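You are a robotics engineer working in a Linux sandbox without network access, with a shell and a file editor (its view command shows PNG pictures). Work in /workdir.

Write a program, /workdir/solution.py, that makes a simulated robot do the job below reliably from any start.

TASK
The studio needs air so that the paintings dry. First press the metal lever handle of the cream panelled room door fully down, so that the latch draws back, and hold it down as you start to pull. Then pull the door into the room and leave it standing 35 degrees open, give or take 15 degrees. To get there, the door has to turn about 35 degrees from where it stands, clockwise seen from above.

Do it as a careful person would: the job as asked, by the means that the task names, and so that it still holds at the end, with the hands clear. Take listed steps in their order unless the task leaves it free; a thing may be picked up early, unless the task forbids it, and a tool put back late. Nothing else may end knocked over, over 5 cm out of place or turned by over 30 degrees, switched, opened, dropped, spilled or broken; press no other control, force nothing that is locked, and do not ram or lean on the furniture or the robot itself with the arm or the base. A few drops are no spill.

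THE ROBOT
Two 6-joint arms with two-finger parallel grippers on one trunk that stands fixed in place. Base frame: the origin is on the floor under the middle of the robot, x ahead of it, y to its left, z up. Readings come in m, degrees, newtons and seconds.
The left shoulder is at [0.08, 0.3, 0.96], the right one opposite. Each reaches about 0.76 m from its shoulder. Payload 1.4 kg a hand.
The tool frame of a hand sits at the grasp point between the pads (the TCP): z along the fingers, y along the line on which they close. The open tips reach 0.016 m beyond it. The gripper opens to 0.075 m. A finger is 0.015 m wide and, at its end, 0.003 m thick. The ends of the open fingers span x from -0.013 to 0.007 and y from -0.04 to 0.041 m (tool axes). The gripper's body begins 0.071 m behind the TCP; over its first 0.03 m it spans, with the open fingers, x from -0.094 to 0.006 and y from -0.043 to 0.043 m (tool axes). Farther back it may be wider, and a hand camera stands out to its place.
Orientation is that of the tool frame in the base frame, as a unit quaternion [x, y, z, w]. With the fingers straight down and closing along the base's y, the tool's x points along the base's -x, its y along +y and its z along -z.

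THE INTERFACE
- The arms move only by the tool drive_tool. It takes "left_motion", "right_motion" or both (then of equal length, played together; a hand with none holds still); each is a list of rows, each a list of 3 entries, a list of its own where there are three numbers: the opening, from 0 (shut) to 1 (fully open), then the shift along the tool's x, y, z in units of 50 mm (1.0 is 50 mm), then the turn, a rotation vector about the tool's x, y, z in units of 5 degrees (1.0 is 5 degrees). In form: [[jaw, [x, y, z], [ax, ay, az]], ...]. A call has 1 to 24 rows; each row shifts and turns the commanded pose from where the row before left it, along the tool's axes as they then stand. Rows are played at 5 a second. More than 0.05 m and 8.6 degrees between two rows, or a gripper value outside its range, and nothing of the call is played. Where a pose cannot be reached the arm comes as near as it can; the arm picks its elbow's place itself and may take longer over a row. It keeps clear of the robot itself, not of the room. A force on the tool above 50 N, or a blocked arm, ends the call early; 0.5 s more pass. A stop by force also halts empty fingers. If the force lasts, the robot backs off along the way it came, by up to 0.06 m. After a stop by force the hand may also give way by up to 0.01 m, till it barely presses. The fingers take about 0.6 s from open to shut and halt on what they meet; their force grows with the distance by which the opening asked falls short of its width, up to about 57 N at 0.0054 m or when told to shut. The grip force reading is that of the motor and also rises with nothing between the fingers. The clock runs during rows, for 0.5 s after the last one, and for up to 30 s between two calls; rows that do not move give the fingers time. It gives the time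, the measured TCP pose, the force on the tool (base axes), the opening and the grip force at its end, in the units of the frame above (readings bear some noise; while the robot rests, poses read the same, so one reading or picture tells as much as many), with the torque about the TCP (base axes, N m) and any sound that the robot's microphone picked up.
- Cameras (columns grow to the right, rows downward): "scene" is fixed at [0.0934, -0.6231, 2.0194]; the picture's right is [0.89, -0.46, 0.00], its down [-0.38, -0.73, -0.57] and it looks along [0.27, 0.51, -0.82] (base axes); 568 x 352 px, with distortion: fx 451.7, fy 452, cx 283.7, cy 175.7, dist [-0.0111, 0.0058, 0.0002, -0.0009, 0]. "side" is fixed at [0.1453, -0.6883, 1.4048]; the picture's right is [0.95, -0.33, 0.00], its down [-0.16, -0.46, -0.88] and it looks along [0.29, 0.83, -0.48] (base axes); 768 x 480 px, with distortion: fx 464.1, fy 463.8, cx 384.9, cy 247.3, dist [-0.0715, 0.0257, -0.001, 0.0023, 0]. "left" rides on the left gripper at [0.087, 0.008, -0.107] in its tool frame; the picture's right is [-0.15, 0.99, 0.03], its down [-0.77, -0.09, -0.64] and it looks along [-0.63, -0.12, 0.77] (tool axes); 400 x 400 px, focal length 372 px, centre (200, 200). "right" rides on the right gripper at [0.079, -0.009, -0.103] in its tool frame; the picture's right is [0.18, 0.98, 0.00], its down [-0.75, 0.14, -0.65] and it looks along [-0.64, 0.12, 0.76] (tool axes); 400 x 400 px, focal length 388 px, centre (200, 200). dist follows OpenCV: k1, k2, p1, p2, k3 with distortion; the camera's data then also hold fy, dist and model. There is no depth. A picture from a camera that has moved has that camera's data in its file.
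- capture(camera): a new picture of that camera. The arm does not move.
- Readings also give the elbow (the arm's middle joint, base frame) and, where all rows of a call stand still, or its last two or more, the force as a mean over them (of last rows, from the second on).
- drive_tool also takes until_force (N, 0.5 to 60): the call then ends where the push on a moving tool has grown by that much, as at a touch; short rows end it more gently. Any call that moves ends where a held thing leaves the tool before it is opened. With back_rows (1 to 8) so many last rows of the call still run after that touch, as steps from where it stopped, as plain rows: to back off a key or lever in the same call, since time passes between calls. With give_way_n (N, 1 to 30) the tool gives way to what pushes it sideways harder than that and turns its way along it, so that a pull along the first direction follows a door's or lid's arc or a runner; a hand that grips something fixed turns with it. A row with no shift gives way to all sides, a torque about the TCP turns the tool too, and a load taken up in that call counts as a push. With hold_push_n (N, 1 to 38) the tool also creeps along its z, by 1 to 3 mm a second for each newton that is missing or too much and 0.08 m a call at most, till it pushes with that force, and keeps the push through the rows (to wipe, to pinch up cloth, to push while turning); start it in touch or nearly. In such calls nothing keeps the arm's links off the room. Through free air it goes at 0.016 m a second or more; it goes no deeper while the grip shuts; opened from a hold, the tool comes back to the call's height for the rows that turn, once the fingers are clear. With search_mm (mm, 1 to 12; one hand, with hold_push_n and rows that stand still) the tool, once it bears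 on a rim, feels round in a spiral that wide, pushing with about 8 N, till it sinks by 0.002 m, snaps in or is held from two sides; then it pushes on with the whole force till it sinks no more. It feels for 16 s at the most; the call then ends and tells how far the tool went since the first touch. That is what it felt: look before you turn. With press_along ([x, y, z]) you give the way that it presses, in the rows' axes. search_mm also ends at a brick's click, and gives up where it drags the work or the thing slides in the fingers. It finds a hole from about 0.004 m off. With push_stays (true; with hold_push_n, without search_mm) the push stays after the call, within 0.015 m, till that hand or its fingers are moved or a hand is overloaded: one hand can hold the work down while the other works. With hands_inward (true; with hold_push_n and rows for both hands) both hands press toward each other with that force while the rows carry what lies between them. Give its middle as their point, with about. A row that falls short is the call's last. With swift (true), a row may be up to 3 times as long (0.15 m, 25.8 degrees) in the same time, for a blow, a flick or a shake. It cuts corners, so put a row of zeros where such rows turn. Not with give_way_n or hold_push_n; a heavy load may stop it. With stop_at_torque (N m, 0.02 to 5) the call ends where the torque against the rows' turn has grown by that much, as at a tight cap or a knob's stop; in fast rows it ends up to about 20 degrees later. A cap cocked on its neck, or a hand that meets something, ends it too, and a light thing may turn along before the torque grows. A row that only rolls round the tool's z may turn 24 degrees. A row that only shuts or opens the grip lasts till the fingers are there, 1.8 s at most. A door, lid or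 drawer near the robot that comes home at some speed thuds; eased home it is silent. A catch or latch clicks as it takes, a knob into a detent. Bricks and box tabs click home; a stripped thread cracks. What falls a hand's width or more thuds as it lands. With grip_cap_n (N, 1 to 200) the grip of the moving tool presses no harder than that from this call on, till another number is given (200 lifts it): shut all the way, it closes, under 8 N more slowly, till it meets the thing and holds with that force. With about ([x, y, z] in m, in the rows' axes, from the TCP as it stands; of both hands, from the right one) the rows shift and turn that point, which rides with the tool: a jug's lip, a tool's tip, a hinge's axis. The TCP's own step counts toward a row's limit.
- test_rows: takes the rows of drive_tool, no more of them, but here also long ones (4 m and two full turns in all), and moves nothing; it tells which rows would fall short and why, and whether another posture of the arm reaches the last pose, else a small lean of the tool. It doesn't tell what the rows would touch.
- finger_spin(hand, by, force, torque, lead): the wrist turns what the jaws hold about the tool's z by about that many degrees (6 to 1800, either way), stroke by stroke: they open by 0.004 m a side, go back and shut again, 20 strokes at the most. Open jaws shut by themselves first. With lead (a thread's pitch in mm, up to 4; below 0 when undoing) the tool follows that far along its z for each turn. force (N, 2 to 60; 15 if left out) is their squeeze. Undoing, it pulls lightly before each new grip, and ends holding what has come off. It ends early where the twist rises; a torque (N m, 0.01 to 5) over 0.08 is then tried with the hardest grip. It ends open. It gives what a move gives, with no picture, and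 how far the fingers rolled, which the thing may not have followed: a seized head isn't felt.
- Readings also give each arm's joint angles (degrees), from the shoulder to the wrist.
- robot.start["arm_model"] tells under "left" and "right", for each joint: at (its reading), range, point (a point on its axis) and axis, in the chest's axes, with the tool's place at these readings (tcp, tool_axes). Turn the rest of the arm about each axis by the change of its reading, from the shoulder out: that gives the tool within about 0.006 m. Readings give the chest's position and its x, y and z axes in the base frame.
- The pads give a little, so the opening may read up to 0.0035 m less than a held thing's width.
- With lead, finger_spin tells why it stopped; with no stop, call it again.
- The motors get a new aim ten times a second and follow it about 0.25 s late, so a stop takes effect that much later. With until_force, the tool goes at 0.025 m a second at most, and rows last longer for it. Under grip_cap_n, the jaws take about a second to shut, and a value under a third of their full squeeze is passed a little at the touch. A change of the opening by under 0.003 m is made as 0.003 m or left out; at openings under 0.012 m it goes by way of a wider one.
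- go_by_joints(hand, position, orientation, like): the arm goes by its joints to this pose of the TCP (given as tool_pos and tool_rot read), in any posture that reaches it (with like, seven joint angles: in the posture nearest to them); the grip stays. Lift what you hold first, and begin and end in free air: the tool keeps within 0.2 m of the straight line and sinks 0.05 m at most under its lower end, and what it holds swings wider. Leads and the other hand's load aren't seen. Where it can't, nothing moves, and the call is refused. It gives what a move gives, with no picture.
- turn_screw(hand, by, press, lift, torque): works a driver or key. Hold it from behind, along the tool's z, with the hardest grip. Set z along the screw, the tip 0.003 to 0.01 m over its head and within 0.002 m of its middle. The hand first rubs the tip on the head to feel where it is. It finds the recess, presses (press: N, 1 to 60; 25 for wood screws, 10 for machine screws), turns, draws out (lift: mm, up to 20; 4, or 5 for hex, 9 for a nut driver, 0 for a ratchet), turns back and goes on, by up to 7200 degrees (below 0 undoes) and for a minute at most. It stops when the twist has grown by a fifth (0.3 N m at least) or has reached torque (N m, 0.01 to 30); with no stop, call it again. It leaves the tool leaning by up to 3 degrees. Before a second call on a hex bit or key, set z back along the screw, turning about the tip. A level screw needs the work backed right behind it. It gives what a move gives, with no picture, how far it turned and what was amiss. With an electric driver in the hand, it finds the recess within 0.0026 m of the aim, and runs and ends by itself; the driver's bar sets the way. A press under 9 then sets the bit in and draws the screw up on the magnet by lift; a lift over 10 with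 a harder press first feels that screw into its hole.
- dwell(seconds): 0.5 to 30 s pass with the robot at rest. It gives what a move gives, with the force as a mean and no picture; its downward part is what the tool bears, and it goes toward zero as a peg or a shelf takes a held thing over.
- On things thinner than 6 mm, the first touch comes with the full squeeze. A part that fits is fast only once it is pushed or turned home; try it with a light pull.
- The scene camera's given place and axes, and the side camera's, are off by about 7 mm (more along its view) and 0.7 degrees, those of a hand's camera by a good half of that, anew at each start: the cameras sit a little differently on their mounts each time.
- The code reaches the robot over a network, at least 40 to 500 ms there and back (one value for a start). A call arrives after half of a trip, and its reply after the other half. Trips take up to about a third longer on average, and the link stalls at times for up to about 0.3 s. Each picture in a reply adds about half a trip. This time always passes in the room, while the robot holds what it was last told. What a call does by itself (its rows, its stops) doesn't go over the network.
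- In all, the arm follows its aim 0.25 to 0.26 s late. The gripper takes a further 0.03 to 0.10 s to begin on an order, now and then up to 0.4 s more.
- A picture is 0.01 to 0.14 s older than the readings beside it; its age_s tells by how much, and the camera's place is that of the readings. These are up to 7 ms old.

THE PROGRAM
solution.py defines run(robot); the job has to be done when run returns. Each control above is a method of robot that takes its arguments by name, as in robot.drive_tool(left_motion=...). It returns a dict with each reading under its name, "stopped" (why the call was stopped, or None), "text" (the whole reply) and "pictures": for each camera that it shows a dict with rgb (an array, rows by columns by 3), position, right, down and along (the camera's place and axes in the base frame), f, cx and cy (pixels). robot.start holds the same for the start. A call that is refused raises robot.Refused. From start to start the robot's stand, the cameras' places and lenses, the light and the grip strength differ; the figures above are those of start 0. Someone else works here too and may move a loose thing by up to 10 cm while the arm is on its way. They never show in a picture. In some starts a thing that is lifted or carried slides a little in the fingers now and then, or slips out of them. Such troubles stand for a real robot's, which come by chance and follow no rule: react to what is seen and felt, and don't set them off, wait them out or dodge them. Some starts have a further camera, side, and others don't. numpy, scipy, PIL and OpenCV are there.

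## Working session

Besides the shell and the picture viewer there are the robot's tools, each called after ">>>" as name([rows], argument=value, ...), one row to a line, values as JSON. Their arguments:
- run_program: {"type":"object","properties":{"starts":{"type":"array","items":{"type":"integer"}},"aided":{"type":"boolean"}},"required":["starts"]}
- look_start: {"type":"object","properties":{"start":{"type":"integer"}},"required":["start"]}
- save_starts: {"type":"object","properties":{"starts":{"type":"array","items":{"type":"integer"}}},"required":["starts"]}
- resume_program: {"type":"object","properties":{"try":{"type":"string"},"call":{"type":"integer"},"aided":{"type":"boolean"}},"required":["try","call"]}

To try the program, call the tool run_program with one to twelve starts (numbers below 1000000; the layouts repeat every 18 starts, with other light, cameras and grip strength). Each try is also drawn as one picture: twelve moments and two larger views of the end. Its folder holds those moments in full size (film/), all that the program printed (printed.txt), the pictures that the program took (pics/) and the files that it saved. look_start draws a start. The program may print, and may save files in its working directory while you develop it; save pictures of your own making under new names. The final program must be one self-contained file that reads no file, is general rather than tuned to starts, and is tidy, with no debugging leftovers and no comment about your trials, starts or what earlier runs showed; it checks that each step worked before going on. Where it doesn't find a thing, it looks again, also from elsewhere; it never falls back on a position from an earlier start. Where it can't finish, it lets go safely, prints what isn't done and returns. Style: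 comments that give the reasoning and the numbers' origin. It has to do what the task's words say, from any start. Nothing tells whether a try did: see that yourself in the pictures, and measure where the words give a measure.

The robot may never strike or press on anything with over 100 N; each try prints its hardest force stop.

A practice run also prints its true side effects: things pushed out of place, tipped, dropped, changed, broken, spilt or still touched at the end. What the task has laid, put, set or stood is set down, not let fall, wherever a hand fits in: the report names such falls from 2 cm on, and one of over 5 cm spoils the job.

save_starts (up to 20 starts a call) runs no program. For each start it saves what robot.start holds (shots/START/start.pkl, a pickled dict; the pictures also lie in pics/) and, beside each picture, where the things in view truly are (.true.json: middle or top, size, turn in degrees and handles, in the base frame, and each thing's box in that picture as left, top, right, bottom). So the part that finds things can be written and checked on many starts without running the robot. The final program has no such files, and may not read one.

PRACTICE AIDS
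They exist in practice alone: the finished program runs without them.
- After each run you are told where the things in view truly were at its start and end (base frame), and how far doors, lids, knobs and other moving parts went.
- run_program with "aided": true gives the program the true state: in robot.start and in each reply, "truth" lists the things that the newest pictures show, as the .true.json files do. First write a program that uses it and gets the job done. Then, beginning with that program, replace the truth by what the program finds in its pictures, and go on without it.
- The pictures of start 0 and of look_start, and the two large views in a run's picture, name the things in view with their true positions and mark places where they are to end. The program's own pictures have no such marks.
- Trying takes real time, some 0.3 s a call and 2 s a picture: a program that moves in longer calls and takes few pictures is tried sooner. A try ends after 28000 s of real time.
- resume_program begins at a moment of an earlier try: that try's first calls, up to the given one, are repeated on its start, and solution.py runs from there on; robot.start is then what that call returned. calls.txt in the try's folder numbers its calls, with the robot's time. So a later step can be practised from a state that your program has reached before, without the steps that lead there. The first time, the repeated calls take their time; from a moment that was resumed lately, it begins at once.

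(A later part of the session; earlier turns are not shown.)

>>> run_program(starts=[3006,3007,3008,3009,3010,3011,3012,3013,3014,3015,3016,3017])

```text
start 3006: the program ran to its end; ended at 82 s after 23 calls; force stops 0; side effects: none; picture: runs/019_start3006/film.png
truly, at the start (base frame, m): door lever middle [0.805, 0.114, 1.024], turned to -0.0 degrees (shut 0.0, open 40.0); door middle [0.594, 0.311, 1.002], turned to 0.0 degrees (shut 0.0, open 100.0)
truly, at the end (base frame, m): door lever middle [0.464, -0.098, 1.024], turned to -0.0 degrees (shut 0.0, open 40.0); door middle [0.401, 0.184, 1.002], turned to 34.2 degrees (shut 0.0, open 100.0)
truly, parts that move: door lever turns from 0 (shut) to 40 (open) degrees: -0 at the start, -0 to 40 on the way, -0 at the end; door turns from 0 (shut) to 100 (open) degrees: 0 at the start, 0 to 34.2 on the way, 34.2 at the end
Done: the door stands 34 degrees open and the hands are clear.

start 3007: the program ran to its end; ended at 75 s after 22 calls; force stops 0; side effects: none; picture: runs/019_start3007/film.png
truly, at the start (base frame, m): door lever middle [0.828, 0.073, 1.014], turned to -0.0 degrees (shut 0.0, open 40.0); door middle [0.632, 0.286, 0.992], turned to 0.0 degrees (shut 0.0, open 100.0)
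truly, at the end (base frame, m): door lever middle [0.478, -0.111, 1.014], turned to -0.0 degrees (shut 0.0, open 40.0); door middle [0.434, 0.174, 0.992], turned to 33.7 degrees (shut 0.0, open 100.0)
truly, parts that move: door lever turns from 0 (shut) to 40 (open) degrees: -0 at the start, -0 to 40 on the way, -0 at the end; door turns from 0 (shut) to 100 (open) degrees: 0 at the start, 0 to 33.7 on the way, 33.7 at the end
Done: the door stands 34 degrees open and the hands are clear.

start 3008: the program ran to its end; ended at 69 s after 22 calls; force stops 0; side effects: none; picture: runs/019_start3008/film.png
truly, at the start (base frame, m): door lever middle [0.788, 0.085, 1.021], turned to -0.0 degrees (shut 0.0, open 40.0); door middle [0.577, 0.282, 0.999], turned to 0.0 degrees (shut 0.0, open 100.0)
truly, at the end (base frame, m): door lever middle [0.446, -0.127, 1.021], turned to -0.0 degrees (shut 0.0, open 40.0); door middle [0.383, 0.155, 0.999], turned to 34.3 degrees (shut 0.0, open 100.0)
truly, parts that move: door lever turns from 0 (shut) to 40 (open) degrees: -0 at the start, -0 to 40 on the way, -0 at the end; door turns from 0 (shut) to 100 (open) degrees: 0 at the start, 0 to 34.3 on the way, 34.3 at the end
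Done: the door stands 34 degrees open and the hands are clear.

start 3009: the program ran to its end; ended at 73 s after 22 calls; force stops 0; side effects: none; picture: runs/019_start3009/film.png
truly, at the start (base frame, m): door lever middle [0.793, 0.007, 1.027], turned to -0.0 degrees (shut 0.0, open 40.0); door middle [0.602, 0.224, 1.006], turned to 0.0 degrees (shut 0.0, open 100.0)
truly, at the end (base frame, m): door lever middle [0.43, -0.171, 1.027], turned to -0.0 degrees (shut 0.0, open 40.0); door middle [0.396, 0.116, 1.006], turned to 34.5 degrees (shut 0.0, open 100.0)
truly, parts that move: door lever turns from 0 (shut) to 40 (open) degrees: -0 at the start, -0 to 40 on the way, -0 at the end; door turns from 0 (shut) to 100 (open) degrees: 0 at the start, 0 to 34.5 on the way, 34.5 at the end
Done: the door stands 34 degrees open and the hands are clear.

start 3010: the program ran to its end; ended at 62 s after 22 calls; force stops 0; side effects: none; picture: runs/019_start3010/film.png
truly, at the start (base frame, m): door lever middle [0.77, 0.086, 1.015], turned to -0.0 degrees (shut 0.0, open 40.0); door middle [0.574, 0.298, 0.993], turned to 0.0 degrees (shut 0.0, open 100.0)
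truly, at the end (base frame, m): door lever middle [0.411, -0.101, 1.015], turned to -0.0 degrees (shut 0.0, open 40.0); door middle [0.37, 0.184, 0.993], turned to 34.6 degrees (shut 0.0, open 100.0)
truly, parts that move: door lever turns from 0 (shut) to 40 (open) degrees: -0 at the start, -0 to 40 on the way, -0 at the end; door turns from 0 (shut) to 100 (open) degrees: 0 at the start, 0 to 34.6 on the way, 34.6 at the end
Done: the door stands 34 degrees open and the hands are clear.

start 3011: the program ran to its end; ended at 68 s after 22 calls; force stops 0; side effects: none; picture: runs/019_start3011/film.png
truly, at the start (base frame, m): door lever middle [0.759, 0.084, 1.03], turned to -0.0 degrees (shut 0.0, open 40.0); door middle [0.537, 0.268, 1.008], turned to 0.0 degrees (shut 0.0, open 100.0)
truly, at the end (base frame, m): door lever middle [0.431, -0.148, 1.03], turned to -0.0 degrees (shut 0.0, open 40.0); door middle [0.351, 0.129, 1.008], turned to 34.3 degrees (shut 0.0, open 100.0)
truly, parts that move: door lever turns from 0 (shut) to 40 (open) degrees: -0 at the start, -0 to 40 on the way, -0 at the end; door turns from 0 (shut) to 100 (open) degrees: 0 at the start, 0 to 34.3 on the way, 34.3 at the end
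Done: the door stands 34 degrees open and the hands are clear.

start 3012: the program ran to its end; ended at 67 s after 22 calls; force stops 0; side effects: none; picture: runs/019_start3012/film.png
truly, at the start (base frame, m): door lever middle [0.769, 0.055, 1.011], turned to -0.0 degrees (shut 0.0, open 40.0); door middle [0.573, 0.267, 0.989], turned to 0.0 degrees (shut 0.0, open 100.0)
truly, at the end (base frame, m): door lever middle [0.421, -0.13, 1.011], turned to -0.0 degrees (shut 0.0, open 40.0); door middle [0.375, 0.155, 0.989], turned to 33.6 degrees (shut 0.0, open 100.0)
truly, parts that move: door lever turns from 0 (shut) to 40 (open) degrees: -0 at the start, -0 to 40 on the way, -0 at the end; door turns from 0 (shut) to 100 (open) degrees: 0 at the start, 0 to 33.6 on the way, 33.6 at the end
Done: the door stands 33 degrees open and the hands are clear.

start 3013: the program ran to its end; ended at 75 s after 22 calls; force stops 0; side effects: none; picture: runs/019_start3013/film.png
truly, at the start (base frame, m): door lever middle [0.837, -0.035, 1.023], turned to -0.0 degrees (shut 0.0, open 40.0); door middle [0.816, 0.253, 1.002], turned to 0.0 degrees (shut 0.0, open 100.0)
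truly, at the end (base frame, m): door lever middle [0.438, 0.044, 1.023], turned to -0.0 degrees (shut 0.0, open 40.0); door middle [0.585, 0.293, 1.002], turned to 34.8 degrees (shut 0.0, open 100.0)
truly, parts that move: door lever turns from 0 (shut) to 40 (open) degrees: -0 at the start, -0 to 40 on the way, -0 at the end; door turns from 0 (shut) to 100 (open) degrees: 0 at the start, 0 to 34.8 on the way, 34.8 at the end
Done: the door stands 34 degrees open and the hands are clear.

start 3014: the program ran to its end; ended at 77 s after 22 calls; force stops 0; side effects: none; picture: runs/019_start3014/film.png
truly, at the start (base frame, m): door lever middle [0.8, 0.121, 1.024], turned to -0.0 degrees (shut 0.0, open 40.0); door middle [0.58, 0.308, 1.002], turned to 0.0 degrees (shut 0.0, open 100.0)
truly, at the end (base frame, m): door lever middle [0.466, -0.108, 1.024], turned to -0.0 degrees (shut 0.0, open 40.0); door middle [0.391, 0.171, 1.002], turned to 34.7 degrees (shut 0.0, open 100.0)
truly, parts that move: door lever turns from 0 (shut) to 40 (open) degrees: -0 at the start, -0 to 40 on the way, -0 at the end; door turns from 0 (shut) to 100 (open) degrees: 0 at the start, 0 to 34.7 on the way, 34.7 at the end
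Done: the door stands 34 degrees open and the hands are clear.

start 3015: the program ran to its end; ended at 63 s after 22 calls; force stops 0; side effects: none; picture: runs/019_start3015/film.png
truly, at the start (base frame, m): door lever middle [0.76, 0.08, 1.013], turned to -0.0 degrees (shut 0.0, open 40.0); door middle [0.544, 0.271, 0.991], turned to 0.0 degrees (shut 0.0, open 100.0)
truly, at the end (base frame, m): door lever middle [0.421, -0.142, 1.013], turned to -0.0 degrees (shut 0.0, open 40.0); door middle [0.352, 0.139, 0.991], turned to 34.6 degrees (shut 0.0, open 100.0)
truly, parts that move: door lever turns from 0 (shut) to 40 (open) degrees: -0 at the start, -0 to 40 on the way, -0 at the end; door turns from 0 (shut) to 100 (open) degrees: 0 at the start, 0 to 34.6 on the way, 34.6 at the end
Done: the door stands 34 degrees open and the hands are clear.

start 3016: the program ran to its end; ended at 68 s after 22 calls; force stops 0; side effects: none; picture: runs/019_start3016/film.png
truly, at the start (base frame, m): door lever middle [0.812, -0.056, 1.029], turned to -0.0 degrees (shut 0.0, open 40.0); door middle [0.828, 0.232, 1.007], turned to 0.0 degrees (shut 0.0, open 100.0)
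truly, at the end (base frame, m): door lever middle [0.433, 0.068, 1.029], turned to -0.0 degrees (shut 0.0, open 40.0); door middle [0.607, 0.298, 1.007], turned to 34.0 degrees (shut 0.0, open 100.0)
truly, parts that move: door lever turns from 0 (shut) to 40 (open) degrees: -0 at the start, -0 to 40 on the way, -0 at the end; door turns from 0 (shut) to 100 (open) degrees: 0 at the start, 0 to 34 on the way, 34 at the end
Done: the door stands 33 degrees open and the hands are clear.

start 3017: the program ran to its end; ended at 60 s after 22 calls; force stops 0; side effects: none; picture: runs/019_start3017/film.png
truly, at the start (base frame, m): door lever middle [0.763, 0.064, 1.024], turned to -0.0 degrees (shut 0.0, open 40.0); door middle [0.569, 0.278, 1.002], turned to 0.0 degrees (shut 0.0, open 100.0)
truly, at the end (base frame, m): door lever middle [0.403, -0.119, 1.024], turned to -0.0 degrees (shut 0.0, open 40.0); door middle [0.364, 0.167, 1.002], turned to 34.5 degrees (shut 0.0, open 100.0)
truly, parts that move: door lever turns from 0 (shut) to 40 (open) degrees: -0 at the start, -0 to 40 on the way, -0 at the end; door turns from 0 (shut) to 100 (open) degrees: 0 at the start, 0 to 34.5 on the way, 34.5 at the end
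Done: the door stands 34 degrees open and the hands are clear.
```

>>> run_program(starts=[3018,3019,3020,3021,3022,3023,481516,234207,777013,90210,650431,123457])

```text
start 3018: the program ran to its end; ended at 73 s after 22 calls; force stops 0; side effects: none; picture: runs/020_start3018/film.png
truly, at the start (base frame, m): door lever middle [0.779, 0.116, 1.011], turned to -0.0 degrees (shut 0.0, open 40.0); door middle [0.571, 0.315, 0.99], turned to 0.0 degrees (shut 0.0, open 100.0)
truly, at the end (base frame, m): door lever middle [0.431, -0.094, 1.011], turned to -0.0 degrees (shut 0.0, open 40.0); door middle [0.373, 0.189, 0.99], turned to 34.7 degrees (shut 0.0, open 100.0)
truly, parts that move: door lever turns from 0 (shut) to 40 (open) degrees: -0 at the start, -0 to 40 on the way, -0 at the end; door turns from 0 (shut) to 100 (open) degrees: 0 at the start, 0 to 34.7 on the way, 34.7 at the end
Done: the door stands 34 degrees open and the hands are clear.

start 3019: the program ran to its end; ended at 73 s after 22 calls; force stops 0; side effects: none; picture: runs/020_start3019/film.png
truly, at the start (base frame, m): door lever middle [0.807, 0.081, 1.026], turned to -0.0 degrees (shut 0.0, open 40.0); door middle [0.604, 0.286, 1.004], turned to 0.0 degrees (shut 0.0, open 100.0)
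truly, at the end (base frame, m): door lever middle [0.461, -0.117, 1.026], turned to -0.0 degrees (shut 0.0, open 40.0); door middle [0.408, 0.167, 1.004], turned to 34.0 degrees (shut 0.0, open 100.0)
truly, parts that move: door lever turns from 0 (shut) to 40 (open) degrees: -0 at the start, -0 to 40 on the way, -0 at the end; door turns from 0 (shut) to 100 (open) degrees: 0 at the start, 0 to 34 on the way, 34 at the end
Done: the door stands 34 degrees open and the hands are clear.

start 3020: the program ran to its end; ended at 72 s after 22 calls; force stops 0; side effects: none; picture: runs/020_start3020/film.png
truly, at the start (base frame, m): door lever middle [0.779, 0.126, 1.021], turned to -0.0 degrees (shut 0.0, open 40.0); door middle [0.561, 0.315, 1.0], turned to 0.0 degrees (shut 0.0, open 100.0)
truly, at the end (base frame, m): door lever middle [0.432, -0.103, 1.021], turned to -0.0 degrees (shut 0.0, open 40.0); door middle [0.364, 0.178, 1.0], turned to 35.5 degrees (shut 0.0, open 100.0)
truly, parts that move: door lever turns from 0 (shut) to 40 (open) degrees: -0 at the start, -0 to 40 on the way, -0 at the end; door turns from 0 (shut) to 100 (open) degrees: 0 at the start, 0 to 35.5 on the way, 35.5 at the end
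Done: the door stands 34 degrees open and the hands are clear.

start 3021: the program ran to its end; ended at 76 s after 22 calls; force stops 0; side effects: none; picture: runs/020_start3021/film.png
truly, at the start (base frame, m): door lever middle [0.757, 0.119, 1.011], turned to -0.0 degrees (shut 0.0, open 40.0); door middle [0.545, 0.315, 0.99], turned to 0.0 degrees (shut 0.0, open 100.0)
truly, at the end (base frame, m): door lever middle [0.426, -0.092, 1.011], turned to -0.0 degrees (shut 0.0, open 40.0); door middle [0.357, 0.188, 0.99], turned to 33.5 degrees (shut 0.0, open 100.0)
truly, parts that move: door lever turns from 0 (shut) to 40 (open) degrees: -0 at the start, -0 to 40 on the way, -0 at the end; door turns from 0 (shut) to 100 (open) degrees: 0 at the start, 0 to 33.5 on the way, 33.5 at the end
Done: the door stands 33 degrees open and the hands are clear.

start 3022: the program ran to its end; ended at 73 s after 22 calls; force stops 0; side effects: none; picture: runs/020_start3022/film.png
truly, at the start (base frame, m): door lever middle [0.818, 0.091, 1.029], turned to -0.0 degrees (shut 0.0, open 40.0); door middle [0.615, 0.296, 1.007], turned to 0.0 degrees (shut 0.0, open 100.0)
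truly, at the end (base frame, m): door lever middle [0.466, -0.109, 1.029], turned to -0.0 degrees (shut 0.0, open 40.0); door middle [0.415, 0.175, 1.007], turned to 34.6 degrees (shut 0.0, open 100.0)
truly, parts that move: door lever turns from 0 (shut) to 40 (open) degrees: -0 at the start, -0 to 40 on the way, -0 at the end; door turns from 0 (shut) to 100 (open) degrees: 0 at the start, 0 to 34.6 on the way, 34.6 at the end
Done: the door stands 34 degrees open and the hands are clear.

start 3023: the program ran to its end; ended at 72 s after 22 calls; force stops 0; side effects: none; picture: runs/020_start3023/film.png
truly, at the start (base frame, m): door lever middle [0.791, 0.128, 1.017], turned to -0.0 degrees (shut 0.0, open 40.0); door middle [0.576, 0.32, 0.995], turned to 0.0 degrees (shut 0.0, open 100.0)
truly, at the end (base frame, m): door lever middle [0.449, -0.093, 1.017], turned to -0.0 degrees (shut 0.0, open 40.0); door middle [0.382, 0.188, 0.995], turned to 34.8 degrees (shut 0.0, open 100.0)
truly, parts that move: door lever turns from 0 (shut) to 40 (open) degrees: -0 at the start, -0 to 40 on the way, -0 at the end; door turns from 0 (shut) to 100 (open) degrees: 0 at the start, 0 to 34.8 on the way, 34.8 at the end
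Done: the door stands 34 degrees open and the hands are clear.

start 481516: the program ran to its end; ended at 86 s after 22 calls; force stops 0; side effects: none; picture: runs/020_start481516/film.png
truly, at the start (base frame, m): door lever middle [0.818, 0.091, 1.029], turned to -0.0 degrees (shut 0.0, open 40.0); door middle [0.615, 0.296, 1.007], turned to 0.0 degrees (shut 0.0, open 100.0)
truly, at the end (base frame, m): door lever middle [0.473, -0.107, 1.029], turned to -0.0 degrees (shut 0.0, open 40.0); door middle [0.419, 0.176, 1.007], turned to 34.0 degrees (shut 0.0, open 100.0)
truly, parts that move: door lever turns from 0 (shut) to 40 (open) degrees: -0 at the start, -0 to 40 on the way, -0 at the end; door turns from 0 (shut) to 100 (open) degrees: 0 at the start, 0 to 34 on the way, 34 at the end
Done: the door stands 34 degrees open and the hands are clear.

start 234207: the program ran to its end; ended at 63 s after 22 calls; force stops 0; side effects: none; picture: runs/020_start234207/film.png
truly, at the start (base frame, m): door lever middle [0.76, 0.08, 1.013], turned to -0.0 degrees (shut 0.0, open 40.0); door middle [0.544, 0.271, 0.991], turned to 0.0 degrees (shut 0.0, open 100.0)
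truly, at the end (base frame, m): door lever middle [0.423, -0.141, 1.013], turned to -0.0 degrees (shut 0.0, open 40.0); door middle [0.353, 0.139, 0.991], turned to 34.4 degrees (shut 0.0, open 100.0)
truly, parts that move: door lever turns from 0 (shut) to 40 (open) degrees: -0 at the start, -0 to 40 on the way, -0 at the end; door turns from 0 (shut) to 100 (open) degrees: 0 at the start, 0 to 34.4 on the way, 34.4 at the end
Done: the door stands 34 degrees open and the hands are clear.

start 777013: the program ran to its end; ended at 75 s after 22 calls; force stops 0; side effects: none; picture: runs/020_start777013/film.png
truly, at the start (base frame, m): door lever middle [0.837, -0.035, 1.023], turned to -0.0 degrees (shut 0.0, open 40.0); door middle [0.816, 0.253, 1.002], turned to 0.0 degrees (shut 0.0, open 100.0)
truly, at the end (base frame, m): door lever middle [0.438, 0.045, 1.023], turned to -0.0 degrees (shut 0.0, open 40.0); door middle [0.585, 0.293, 1.002], turned to 34.8 degrees (shut 0.0, open 100.0)
truly, parts that move: door lever turns from 0 (shut) to 40 (open) degrees: -0 at the start, -0 to 40 on the way, -0 at the end; door turns from 0 (shut) to 100 (open) degrees: 0 at the start, 0 to 34.8 on the way, 34.8 at the end
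Done: the door stands 34 degrees open and the hands are clear.

start 90210: the program ran to its end; ended at 70 s after 22 calls; force stops 0; side effects: none; picture: runs/020_start90210/film.png
truly, at the start (base frame, m): door lever middle [0.779, 0.116, 1.011], turned to -0.0 degrees (shut 0.0, open 40.0); door middle [0.571, 0.315, 0.99], turned to 0.0 degrees (shut 0.0, open 100.0)
truly, at the end (base frame, m): door lever middle [0.433, -0.093, 1.011], turned to -0.0 degrees (shut 0.0, open 40.0); door middle [0.374, 0.19, 0.99], turned to 34.6 degrees (shut 0.0, open 100.0)
truly, parts that move: door lever turns from 0 (shut) to 40 (open) degrees: -0 at the start, -0 to 40 on the way, -0 at the end; door turns from 0 (shut) to 100 (open) degrees: 0 at the start, 0 to 34.6 on the way, 34.6 at the end
Done: the door stands 34 degrees open and the hands are clear.

start 650431: the program ran to its end; ended at 76 s after 22 calls; force stops 0; side effects: none; picture: runs/020_start650431/film.png
truly, at the start (base frame, m): door lever middle [0.828, 0.073, 1.014], turned to -0.0 degrees (shut 0.0, open 40.0); door middle [0.632, 0.286, 0.992], turned to 0.0 degrees (shut 0.0, open 100.0)
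truly, at the end (base frame, m): door lever middle [0.475, -0.112, 1.014], turned to -0.0 degrees (shut 0.0, open 40.0); door middle [0.432, 0.174, 0.992], turned to 34.0 degrees (shut 0.0, open 100.0)
truly, parts that move: door lever turns from 0 (shut) to 40 (open) degrees: -0 at the start, -0 to 40 on the way, -0 at the end; door turns from 0 (shut) to 100 (open) degrees: 0 at the start, 0 to 34 on the way, 34 at the end
Done: the door stands 34 degrees open and the hands are clear.

start 123457: the program ran to its end; ended at 70 s after 22 calls; force stops 0; side effects: none; picture: runs/020_start123457/film.png
truly, at the start (base frame, m): door lever middle [0.807, 0.081, 1.026], turned to -0.0 degrees (shut 0.0, open 40.0); door middle [0.604, 0.286, 1.004], turned to 0.0 degrees (shut 0.0, open 100.0)
truly, at the end (base frame, m): door lever middle [0.461, -0.117, 1.026], turned to -0.0 degrees (shut 0.0, open 40.0); door middle [0.408, 0.167, 1.004], turned to 34.1 degrees (shut 0.0, open 100.0)
truly, parts that move: door lever turns from 0 (shut) to 40 (open) degrees: -0 at the start, -0 to 40 on the way, -0 at the end; door turns from 0 (shut) to 100 (open) degrees: 0 at the start, 0 to 34.1 on the way, 34.1 at the end
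Done: the door stands 34 degrees open and the hands are clear.
```

View /workdir/runs/019_start3014/film.png

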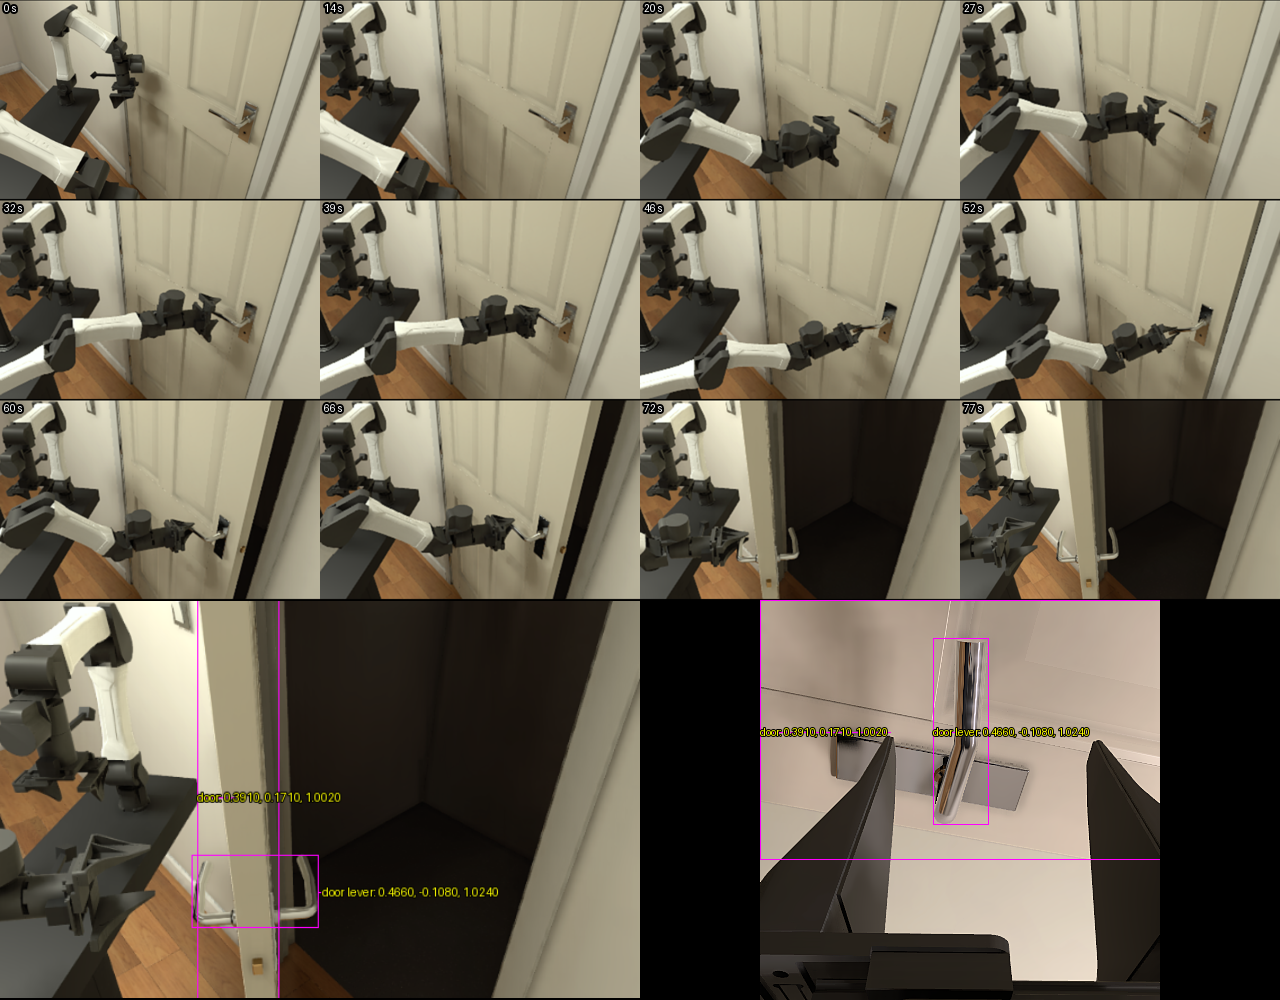

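>>> run_program(starts=[51234,918273,405061,333338,72727,860002,199999,545455,613012,28470,987656,741857])

```text
start 51234: the program ran to its end; ended at 76 s after 22 calls; force stops 0; side effects: none; picture: runs/021_start51234/film.png
truly, at the start (base frame, m): door lever middle [0.769, 0.055, 1.011], turned to -0.0 degrees (shut 0.0, open 40.0); door middle [0.573, 0.267, 0.989], turned to 0.0 degrees (shut 0.0, open 100.0)
truly, at the end (base frame, m): door lever middle [0.408, -0.132, 1.011], turned to -0.0 degrees (shut 0.0, open 40.0); door middle [0.368, 0.154, 0.989], turned to 34.7 degrees (shut 0.0, open 100.0)
truly, parts that move: door lever turns from 0 (shut) to 40 (open) degrees: -0 at the start, -0 to 40 on the way, -0 at the end; door turns from 0 (shut) to 100 (open) degrees: 0 at the start, 0 to 34.7 on the way, 34.7 at the end
Done: the door stands 34 degrees open and the hands are clear.

start 918273: the program ran to its end; ended at 73 s after 22 calls; force stops 0; side effects: none; picture: runs/021_start918273/film.png
truly, at the start (base frame, m): door lever middle [0.793, 0.007, 1.027], turned to -0.0 degrees (shut 0.0, open 40.0); door middle [0.602, 0.224, 1.006], turned to 0.0 degrees (shut 0.0, open 100.0)
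truly, at the end (base frame, m): door lever middle [0.428, -0.171, 1.027], turned to -0.0 degrees (shut 0.0, open 40.0); door middle [0.395, 0.116, 1.006], turned to 34.6 degrees (shut 0.0, open 100.0)
truly, parts that move: door lever turns from 0 (shut) to 40 (open) degrees: -0 at the start, -0 to 40 on the way, -0 at the end; door turns from 0 (shut) to 100 (open) degrees: 0 at the start, 0 to 34.6 on the way, 34.6 at the end
Done: the door stands 35 degrees open and the hands are clear.

start 405061: the program ran to its end; ended at 71 s after 22 calls; force stops 0; side effects: none; picture: runs/021_start405061/film.png
truly, at the start (base frame, m): door lever middle [0.837, -0.035, 1.023], turned to -0.0 degrees (shut 0.0, open 40.0); door middle [0.816, 0.253, 1.002], turned to 0.0 degrees (shut 0.0, open 100.0)
truly, at the end (base frame, m): door lever middle [0.438, 0.044, 1.023], turned to -0.0 degrees (shut 0.0, open 40.0); door middle [0.585, 0.293, 1.002], turned to 34.8 degrees (shut 0.0, open 100.0)
truly, parts that move: door lever turns from 0 (shut) to 40 (open) degrees: -0 at the start, -0 to 40 on the way, -0 at the end; door turns from 0 (shut) to 100 (open) degrees: 0 at the start, 0 to 34.8 on the way, 34.8 at the end
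Done: the door stands 34 degrees open and the hands are clear.

start 333338: the program ran to its end; ended at 71 s after 22 calls; force stops 0; side effects: none; picture: runs/021_start333338/film.png
truly, at the start (base frame, m): door lever middle [0.779, 0.126, 1.021], turned to -0.0 degrees (shut 0.0, open 40.0); door middle [0.561, 0.315, 1.0], turned to 0.0 degrees (shut 0.0, open 100.0)
truly, at the end (base frame, m): door lever middle [0.439, -0.101, 1.021], turned to -0.0 degrees (shut 0.0, open 40.0); door middle [0.368, 0.179, 1.0], turned to 34.9 degrees (shut 0.0, open 100.0)
truly, parts that move: door lever turns from 0 (shut) to 40 (open) degrees: -0 at the start, -0 to 40 on the way, -0 at the end; door turns from 0 (shut) to 100 (open) degrees: 0 at the start, 0 to 34.9 on the way, 34.9 at the end
Done: the door stands 34 degrees open and the hands are clear.

start 72727: the program ran to its end; ended at 76 s after 22 calls; force stops 0; side effects: none; picture: runs/021_start72727/film.png
truly, at the start (base frame, m): door lever middle [0.837, -0.035, 1.023], turned to -0.0 degrees (shut 0.0, open 40.0); door middle [0.816, 0.253, 1.002], turned to 0.0 degrees (shut 0.0, open 100.0)
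truly, at the end (base frame, m): door lever middle [0.433, 0.047, 1.023], turned to -0.0 degrees (shut 0.0, open 40.0); door middle [0.582, 0.294, 1.002], turned to 35.2 degrees (shut 0.0, open 100.0)
truly, parts that move: door lever turns from 0 (shut) to 40 (open) degrees: -0 at the start, -0 to 40 on the way, -0 at the end; door turns from 0 (shut) to 100 (open) degrees: 0 at the start, 0 to 35.2 on the way, 35.2 at the end
Done: the door stands 34 degrees open and the hands are clear.

start 860002: the program ran to its end; ended at 76 s after 23 calls; force stops 0; side effects: none; picture: runs/021_start860002/film.png
truly, at the start (base frame, m): door lever middle [0.818, 0.091, 1.029], turned to -0.0 degrees (shut 0.0, open 40.0); door middle [0.615, 0.296, 1.007], turned to 0.0 degrees (shut 0.0, open 100.0)
truly, at the end (base frame, m): door lever middle [0.464, -0.109, 1.029], turned to -0.0 degrees (shut 0.0, open 40.0); door middle [0.414, 0.175, 1.007], turned to 34.7 degrees (shut 0.0, open 100.0)
truly, parts that move: door lever turns from 0 (shut) to 40 (open) degrees: -0 at the start, -0 to 40 on the way, -0 at the end; door turns from 0 (shut) to 100 (open) degrees: 0 at the start, 0 to 34.7 on the way, 34.7 at the end
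Done: the door stands 35 degrees open and the hands are clear.

start 199999: the program ran to its end; ended at 77 s after 22 calls; force stops 0; side effects: none; picture: runs/021_start199999/film.png
truly, at the start (base frame, m): door lever middle [0.828, 0.073, 1.014], turned to -0.0 degrees (shut 0.0, open 40.0); door middle [0.632, 0.286, 0.992], turned to 0.0 degrees (shut 0.0, open 100.0)
truly, at the end (base frame, m): door lever middle [0.477, -0.111, 1.014], turned to -0.0 degrees (shut 0.0, open 40.0); door middle [0.433, 0.174, 0.992], turned to 33.9 degrees (shut 0.0, open 100.0)
truly, parts that move: door lever turns from 0 (shut) to 40 (open) degrees: -0 at the start, -0 to 40 on the way, -0 at the end; door turns from 0 (shut) to 100 (open) degrees: 0 at the start, 0 to 33.9 on the way, 33.9 at the end
Done: the door stands 34 degrees open and the hands are clear.

start 545455: the program ran to its end; ended at 80 s after 22 calls; force stops 0; side effects: none; picture: runs/021_start545455/film.png
truly, at the start (base frame, m): door lever middle [0.828, 0.073, 1.014], turned to -0.0 degrees (shut 0.0, open 40.0); door middle [0.632, 0.286, 0.992], turned to 0.0 degrees (shut 0.0, open 100.0)
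truly, at the end (base frame, m): door lever middle [0.469, -0.113, 1.014], turned to -0.0 degrees (shut 0.0, open 40.0); door middle [0.428, 0.173, 0.992], turned to 34.5 degrees (shut 0.0, open 100.0)
truly, parts that move: door lever turns from 0 (shut) to 40 (open) degrees: -0 at the start, -0 to 40 on the way, -0 at the end; door turns from 0 (shut) to 100 (open) degrees: 0 at the start, 0 to 34.5 on the way, 34.5 at the end
Done: the door stands 34 degrees open and the hands are clear.

start 613012: the program ran to its end; ended at 68 s after 22 calls; force stops 0; side effects: none; picture: runs/021_start613012/film.png
truly, at the start (base frame, m): door lever middle [0.77, 0.086, 1.015], turned to -0.0 degrees (shut 0.0, open 40.0); door middle [0.574, 0.298, 0.993], turned to 0.0 degrees (shut 0.0, open 100.0)
truly, at the end (base frame, m): door lever middle [0.42, -0.1, 1.015], turned to -0.0 degrees (shut 0.0, open 40.0); door middle [0.375, 0.185, 0.993], turned to 33.9 degrees (shut 0.0, open 100.0)
truly, parts that move: door lever turns from 0 (shut) to 40 (open) degrees: -0 at the start, -0 to 40 on the way, -0 at the end; door turns from 0 (shut) to 100 (open) degrees: 0 at the start, 0 to 33.9 on the way, 33.9 at the end
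Done: the door stands 34 degrees open and the hands are clear.

start 28470: the program ran to its end; ended at 69 s after 22 calls; force stops 0; side effects: none; picture: runs/021_start28470/film.png
truly, at the start (base frame, m): door lever middle [0.779, 0.116, 1.011], turned to -0.0 degrees (shut 0.0, open 40.0); door middle [0.571, 0.315, 0.99], turned to 0.0 degrees (shut 0.0, open 100.0)
truly, at the end (base frame, m): door lever middle [0.434, -0.093, 1.011], turned to -0.0 degrees (shut 0.0, open 40.0); door middle [0.375, 0.19, 0.99], turned to 34.5 degrees (shut 0.0, open 100.0)
truly, parts that move: door lever turns from 0 (shut) to 40 (open) degrees: -0 at the start, -0 to 40 on the way, -0 at the end; door turns from 0 (shut) to 100 (open) degrees: 0 at the start, 0 to 34.5 on the way, 34.5 at the end
Done: the door stands 34 degrees open and the hands are clear.

start 987656: the program ran to its end; ended at 74 s after 22 calls; force stops 0; side effects: none; picture: runs/021_start987656/film.png
truly, at the start (base frame, m): door lever middle [0.779, 0.126, 1.021], turned to -0.0 degrees (shut 0.0, open 40.0); door middle [0.561, 0.315, 1.0], turned to 0.0 degrees (shut 0.0, open 100.0)
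truly, at the end (base frame, m): door lever middle [0.437, -0.101, 1.021], turned to -0.0 degrees (shut 0.0, open 40.0); door middle [0.367, 0.179, 1.0], turned to 35.0 degrees (shut 0.0, open 100.0)
truly, parts that move: door lever turns from 0 (shut) to 40 (open) degrees: -0 at the start, -0 to 40 on the way, -0 at the end; door turns from 0 (shut) to 100 (open) degrees: 0 at the start, 0 to 35 on the way, 35 at the end
Done: the door stands 34 degrees open and the hands are clear.

start 741857: the program ran to its end; ended at 71 s after 22 calls; force stops 0; side effects: none; picture: runs/021_start741857/film.png
truly, at the start (base frame, m): door lever middle [0.759, 0.084, 1.03], turned to -0.0 degrees (shut 0.0, open 40.0); door middle [0.537, 0.268, 1.008], turned to 0.0 degrees (shut 0.0, open 100.0)
truly, at the end (base frame, m): door lever middle [0.433, -0.147, 1.03], turned to -0.0 degrees (shut 0.0, open 40.0); door middle [0.352, 0.13, 1.008], turned to 34.1 degrees (shut 0.0, open 100.0)
truly, parts that move: door lever turns from 0 (shut) to 40 (open) degrees: -0 at the start, -0 to 40 on the way, -0 at the end; door turns from 0 (shut) to 100 (open) degrees: 0 at the start, 0 to 34.1 on the way, 34.1 at the end
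Done: the door stands 34 degrees open and the hands are clear.
```

```bash
cd /workdir && cmp dev/main.py solution.py && echo same && grep -n "print(" solution.py && grep -n "^import\|^from" solution.py && wc -l solution.py
```

```text
same
732:                print(f"Setback: {setback}.")
743:        print(f"Done: the door stands {job.angle:.0f} degrees open and the hands are clear.")
745:        print(f"Not done: {setback}. The door was last known to stand {job.angle:.0f} degrees open, of {GOAL:.0f}.")
12:from collections import namedtuple
13:from itertools import product
15:import cv2
16:import numpy as np
17:from numpy.linalg import inv, norm
18:from scipy.spatial.transform import Rotation
745 solution.py
```

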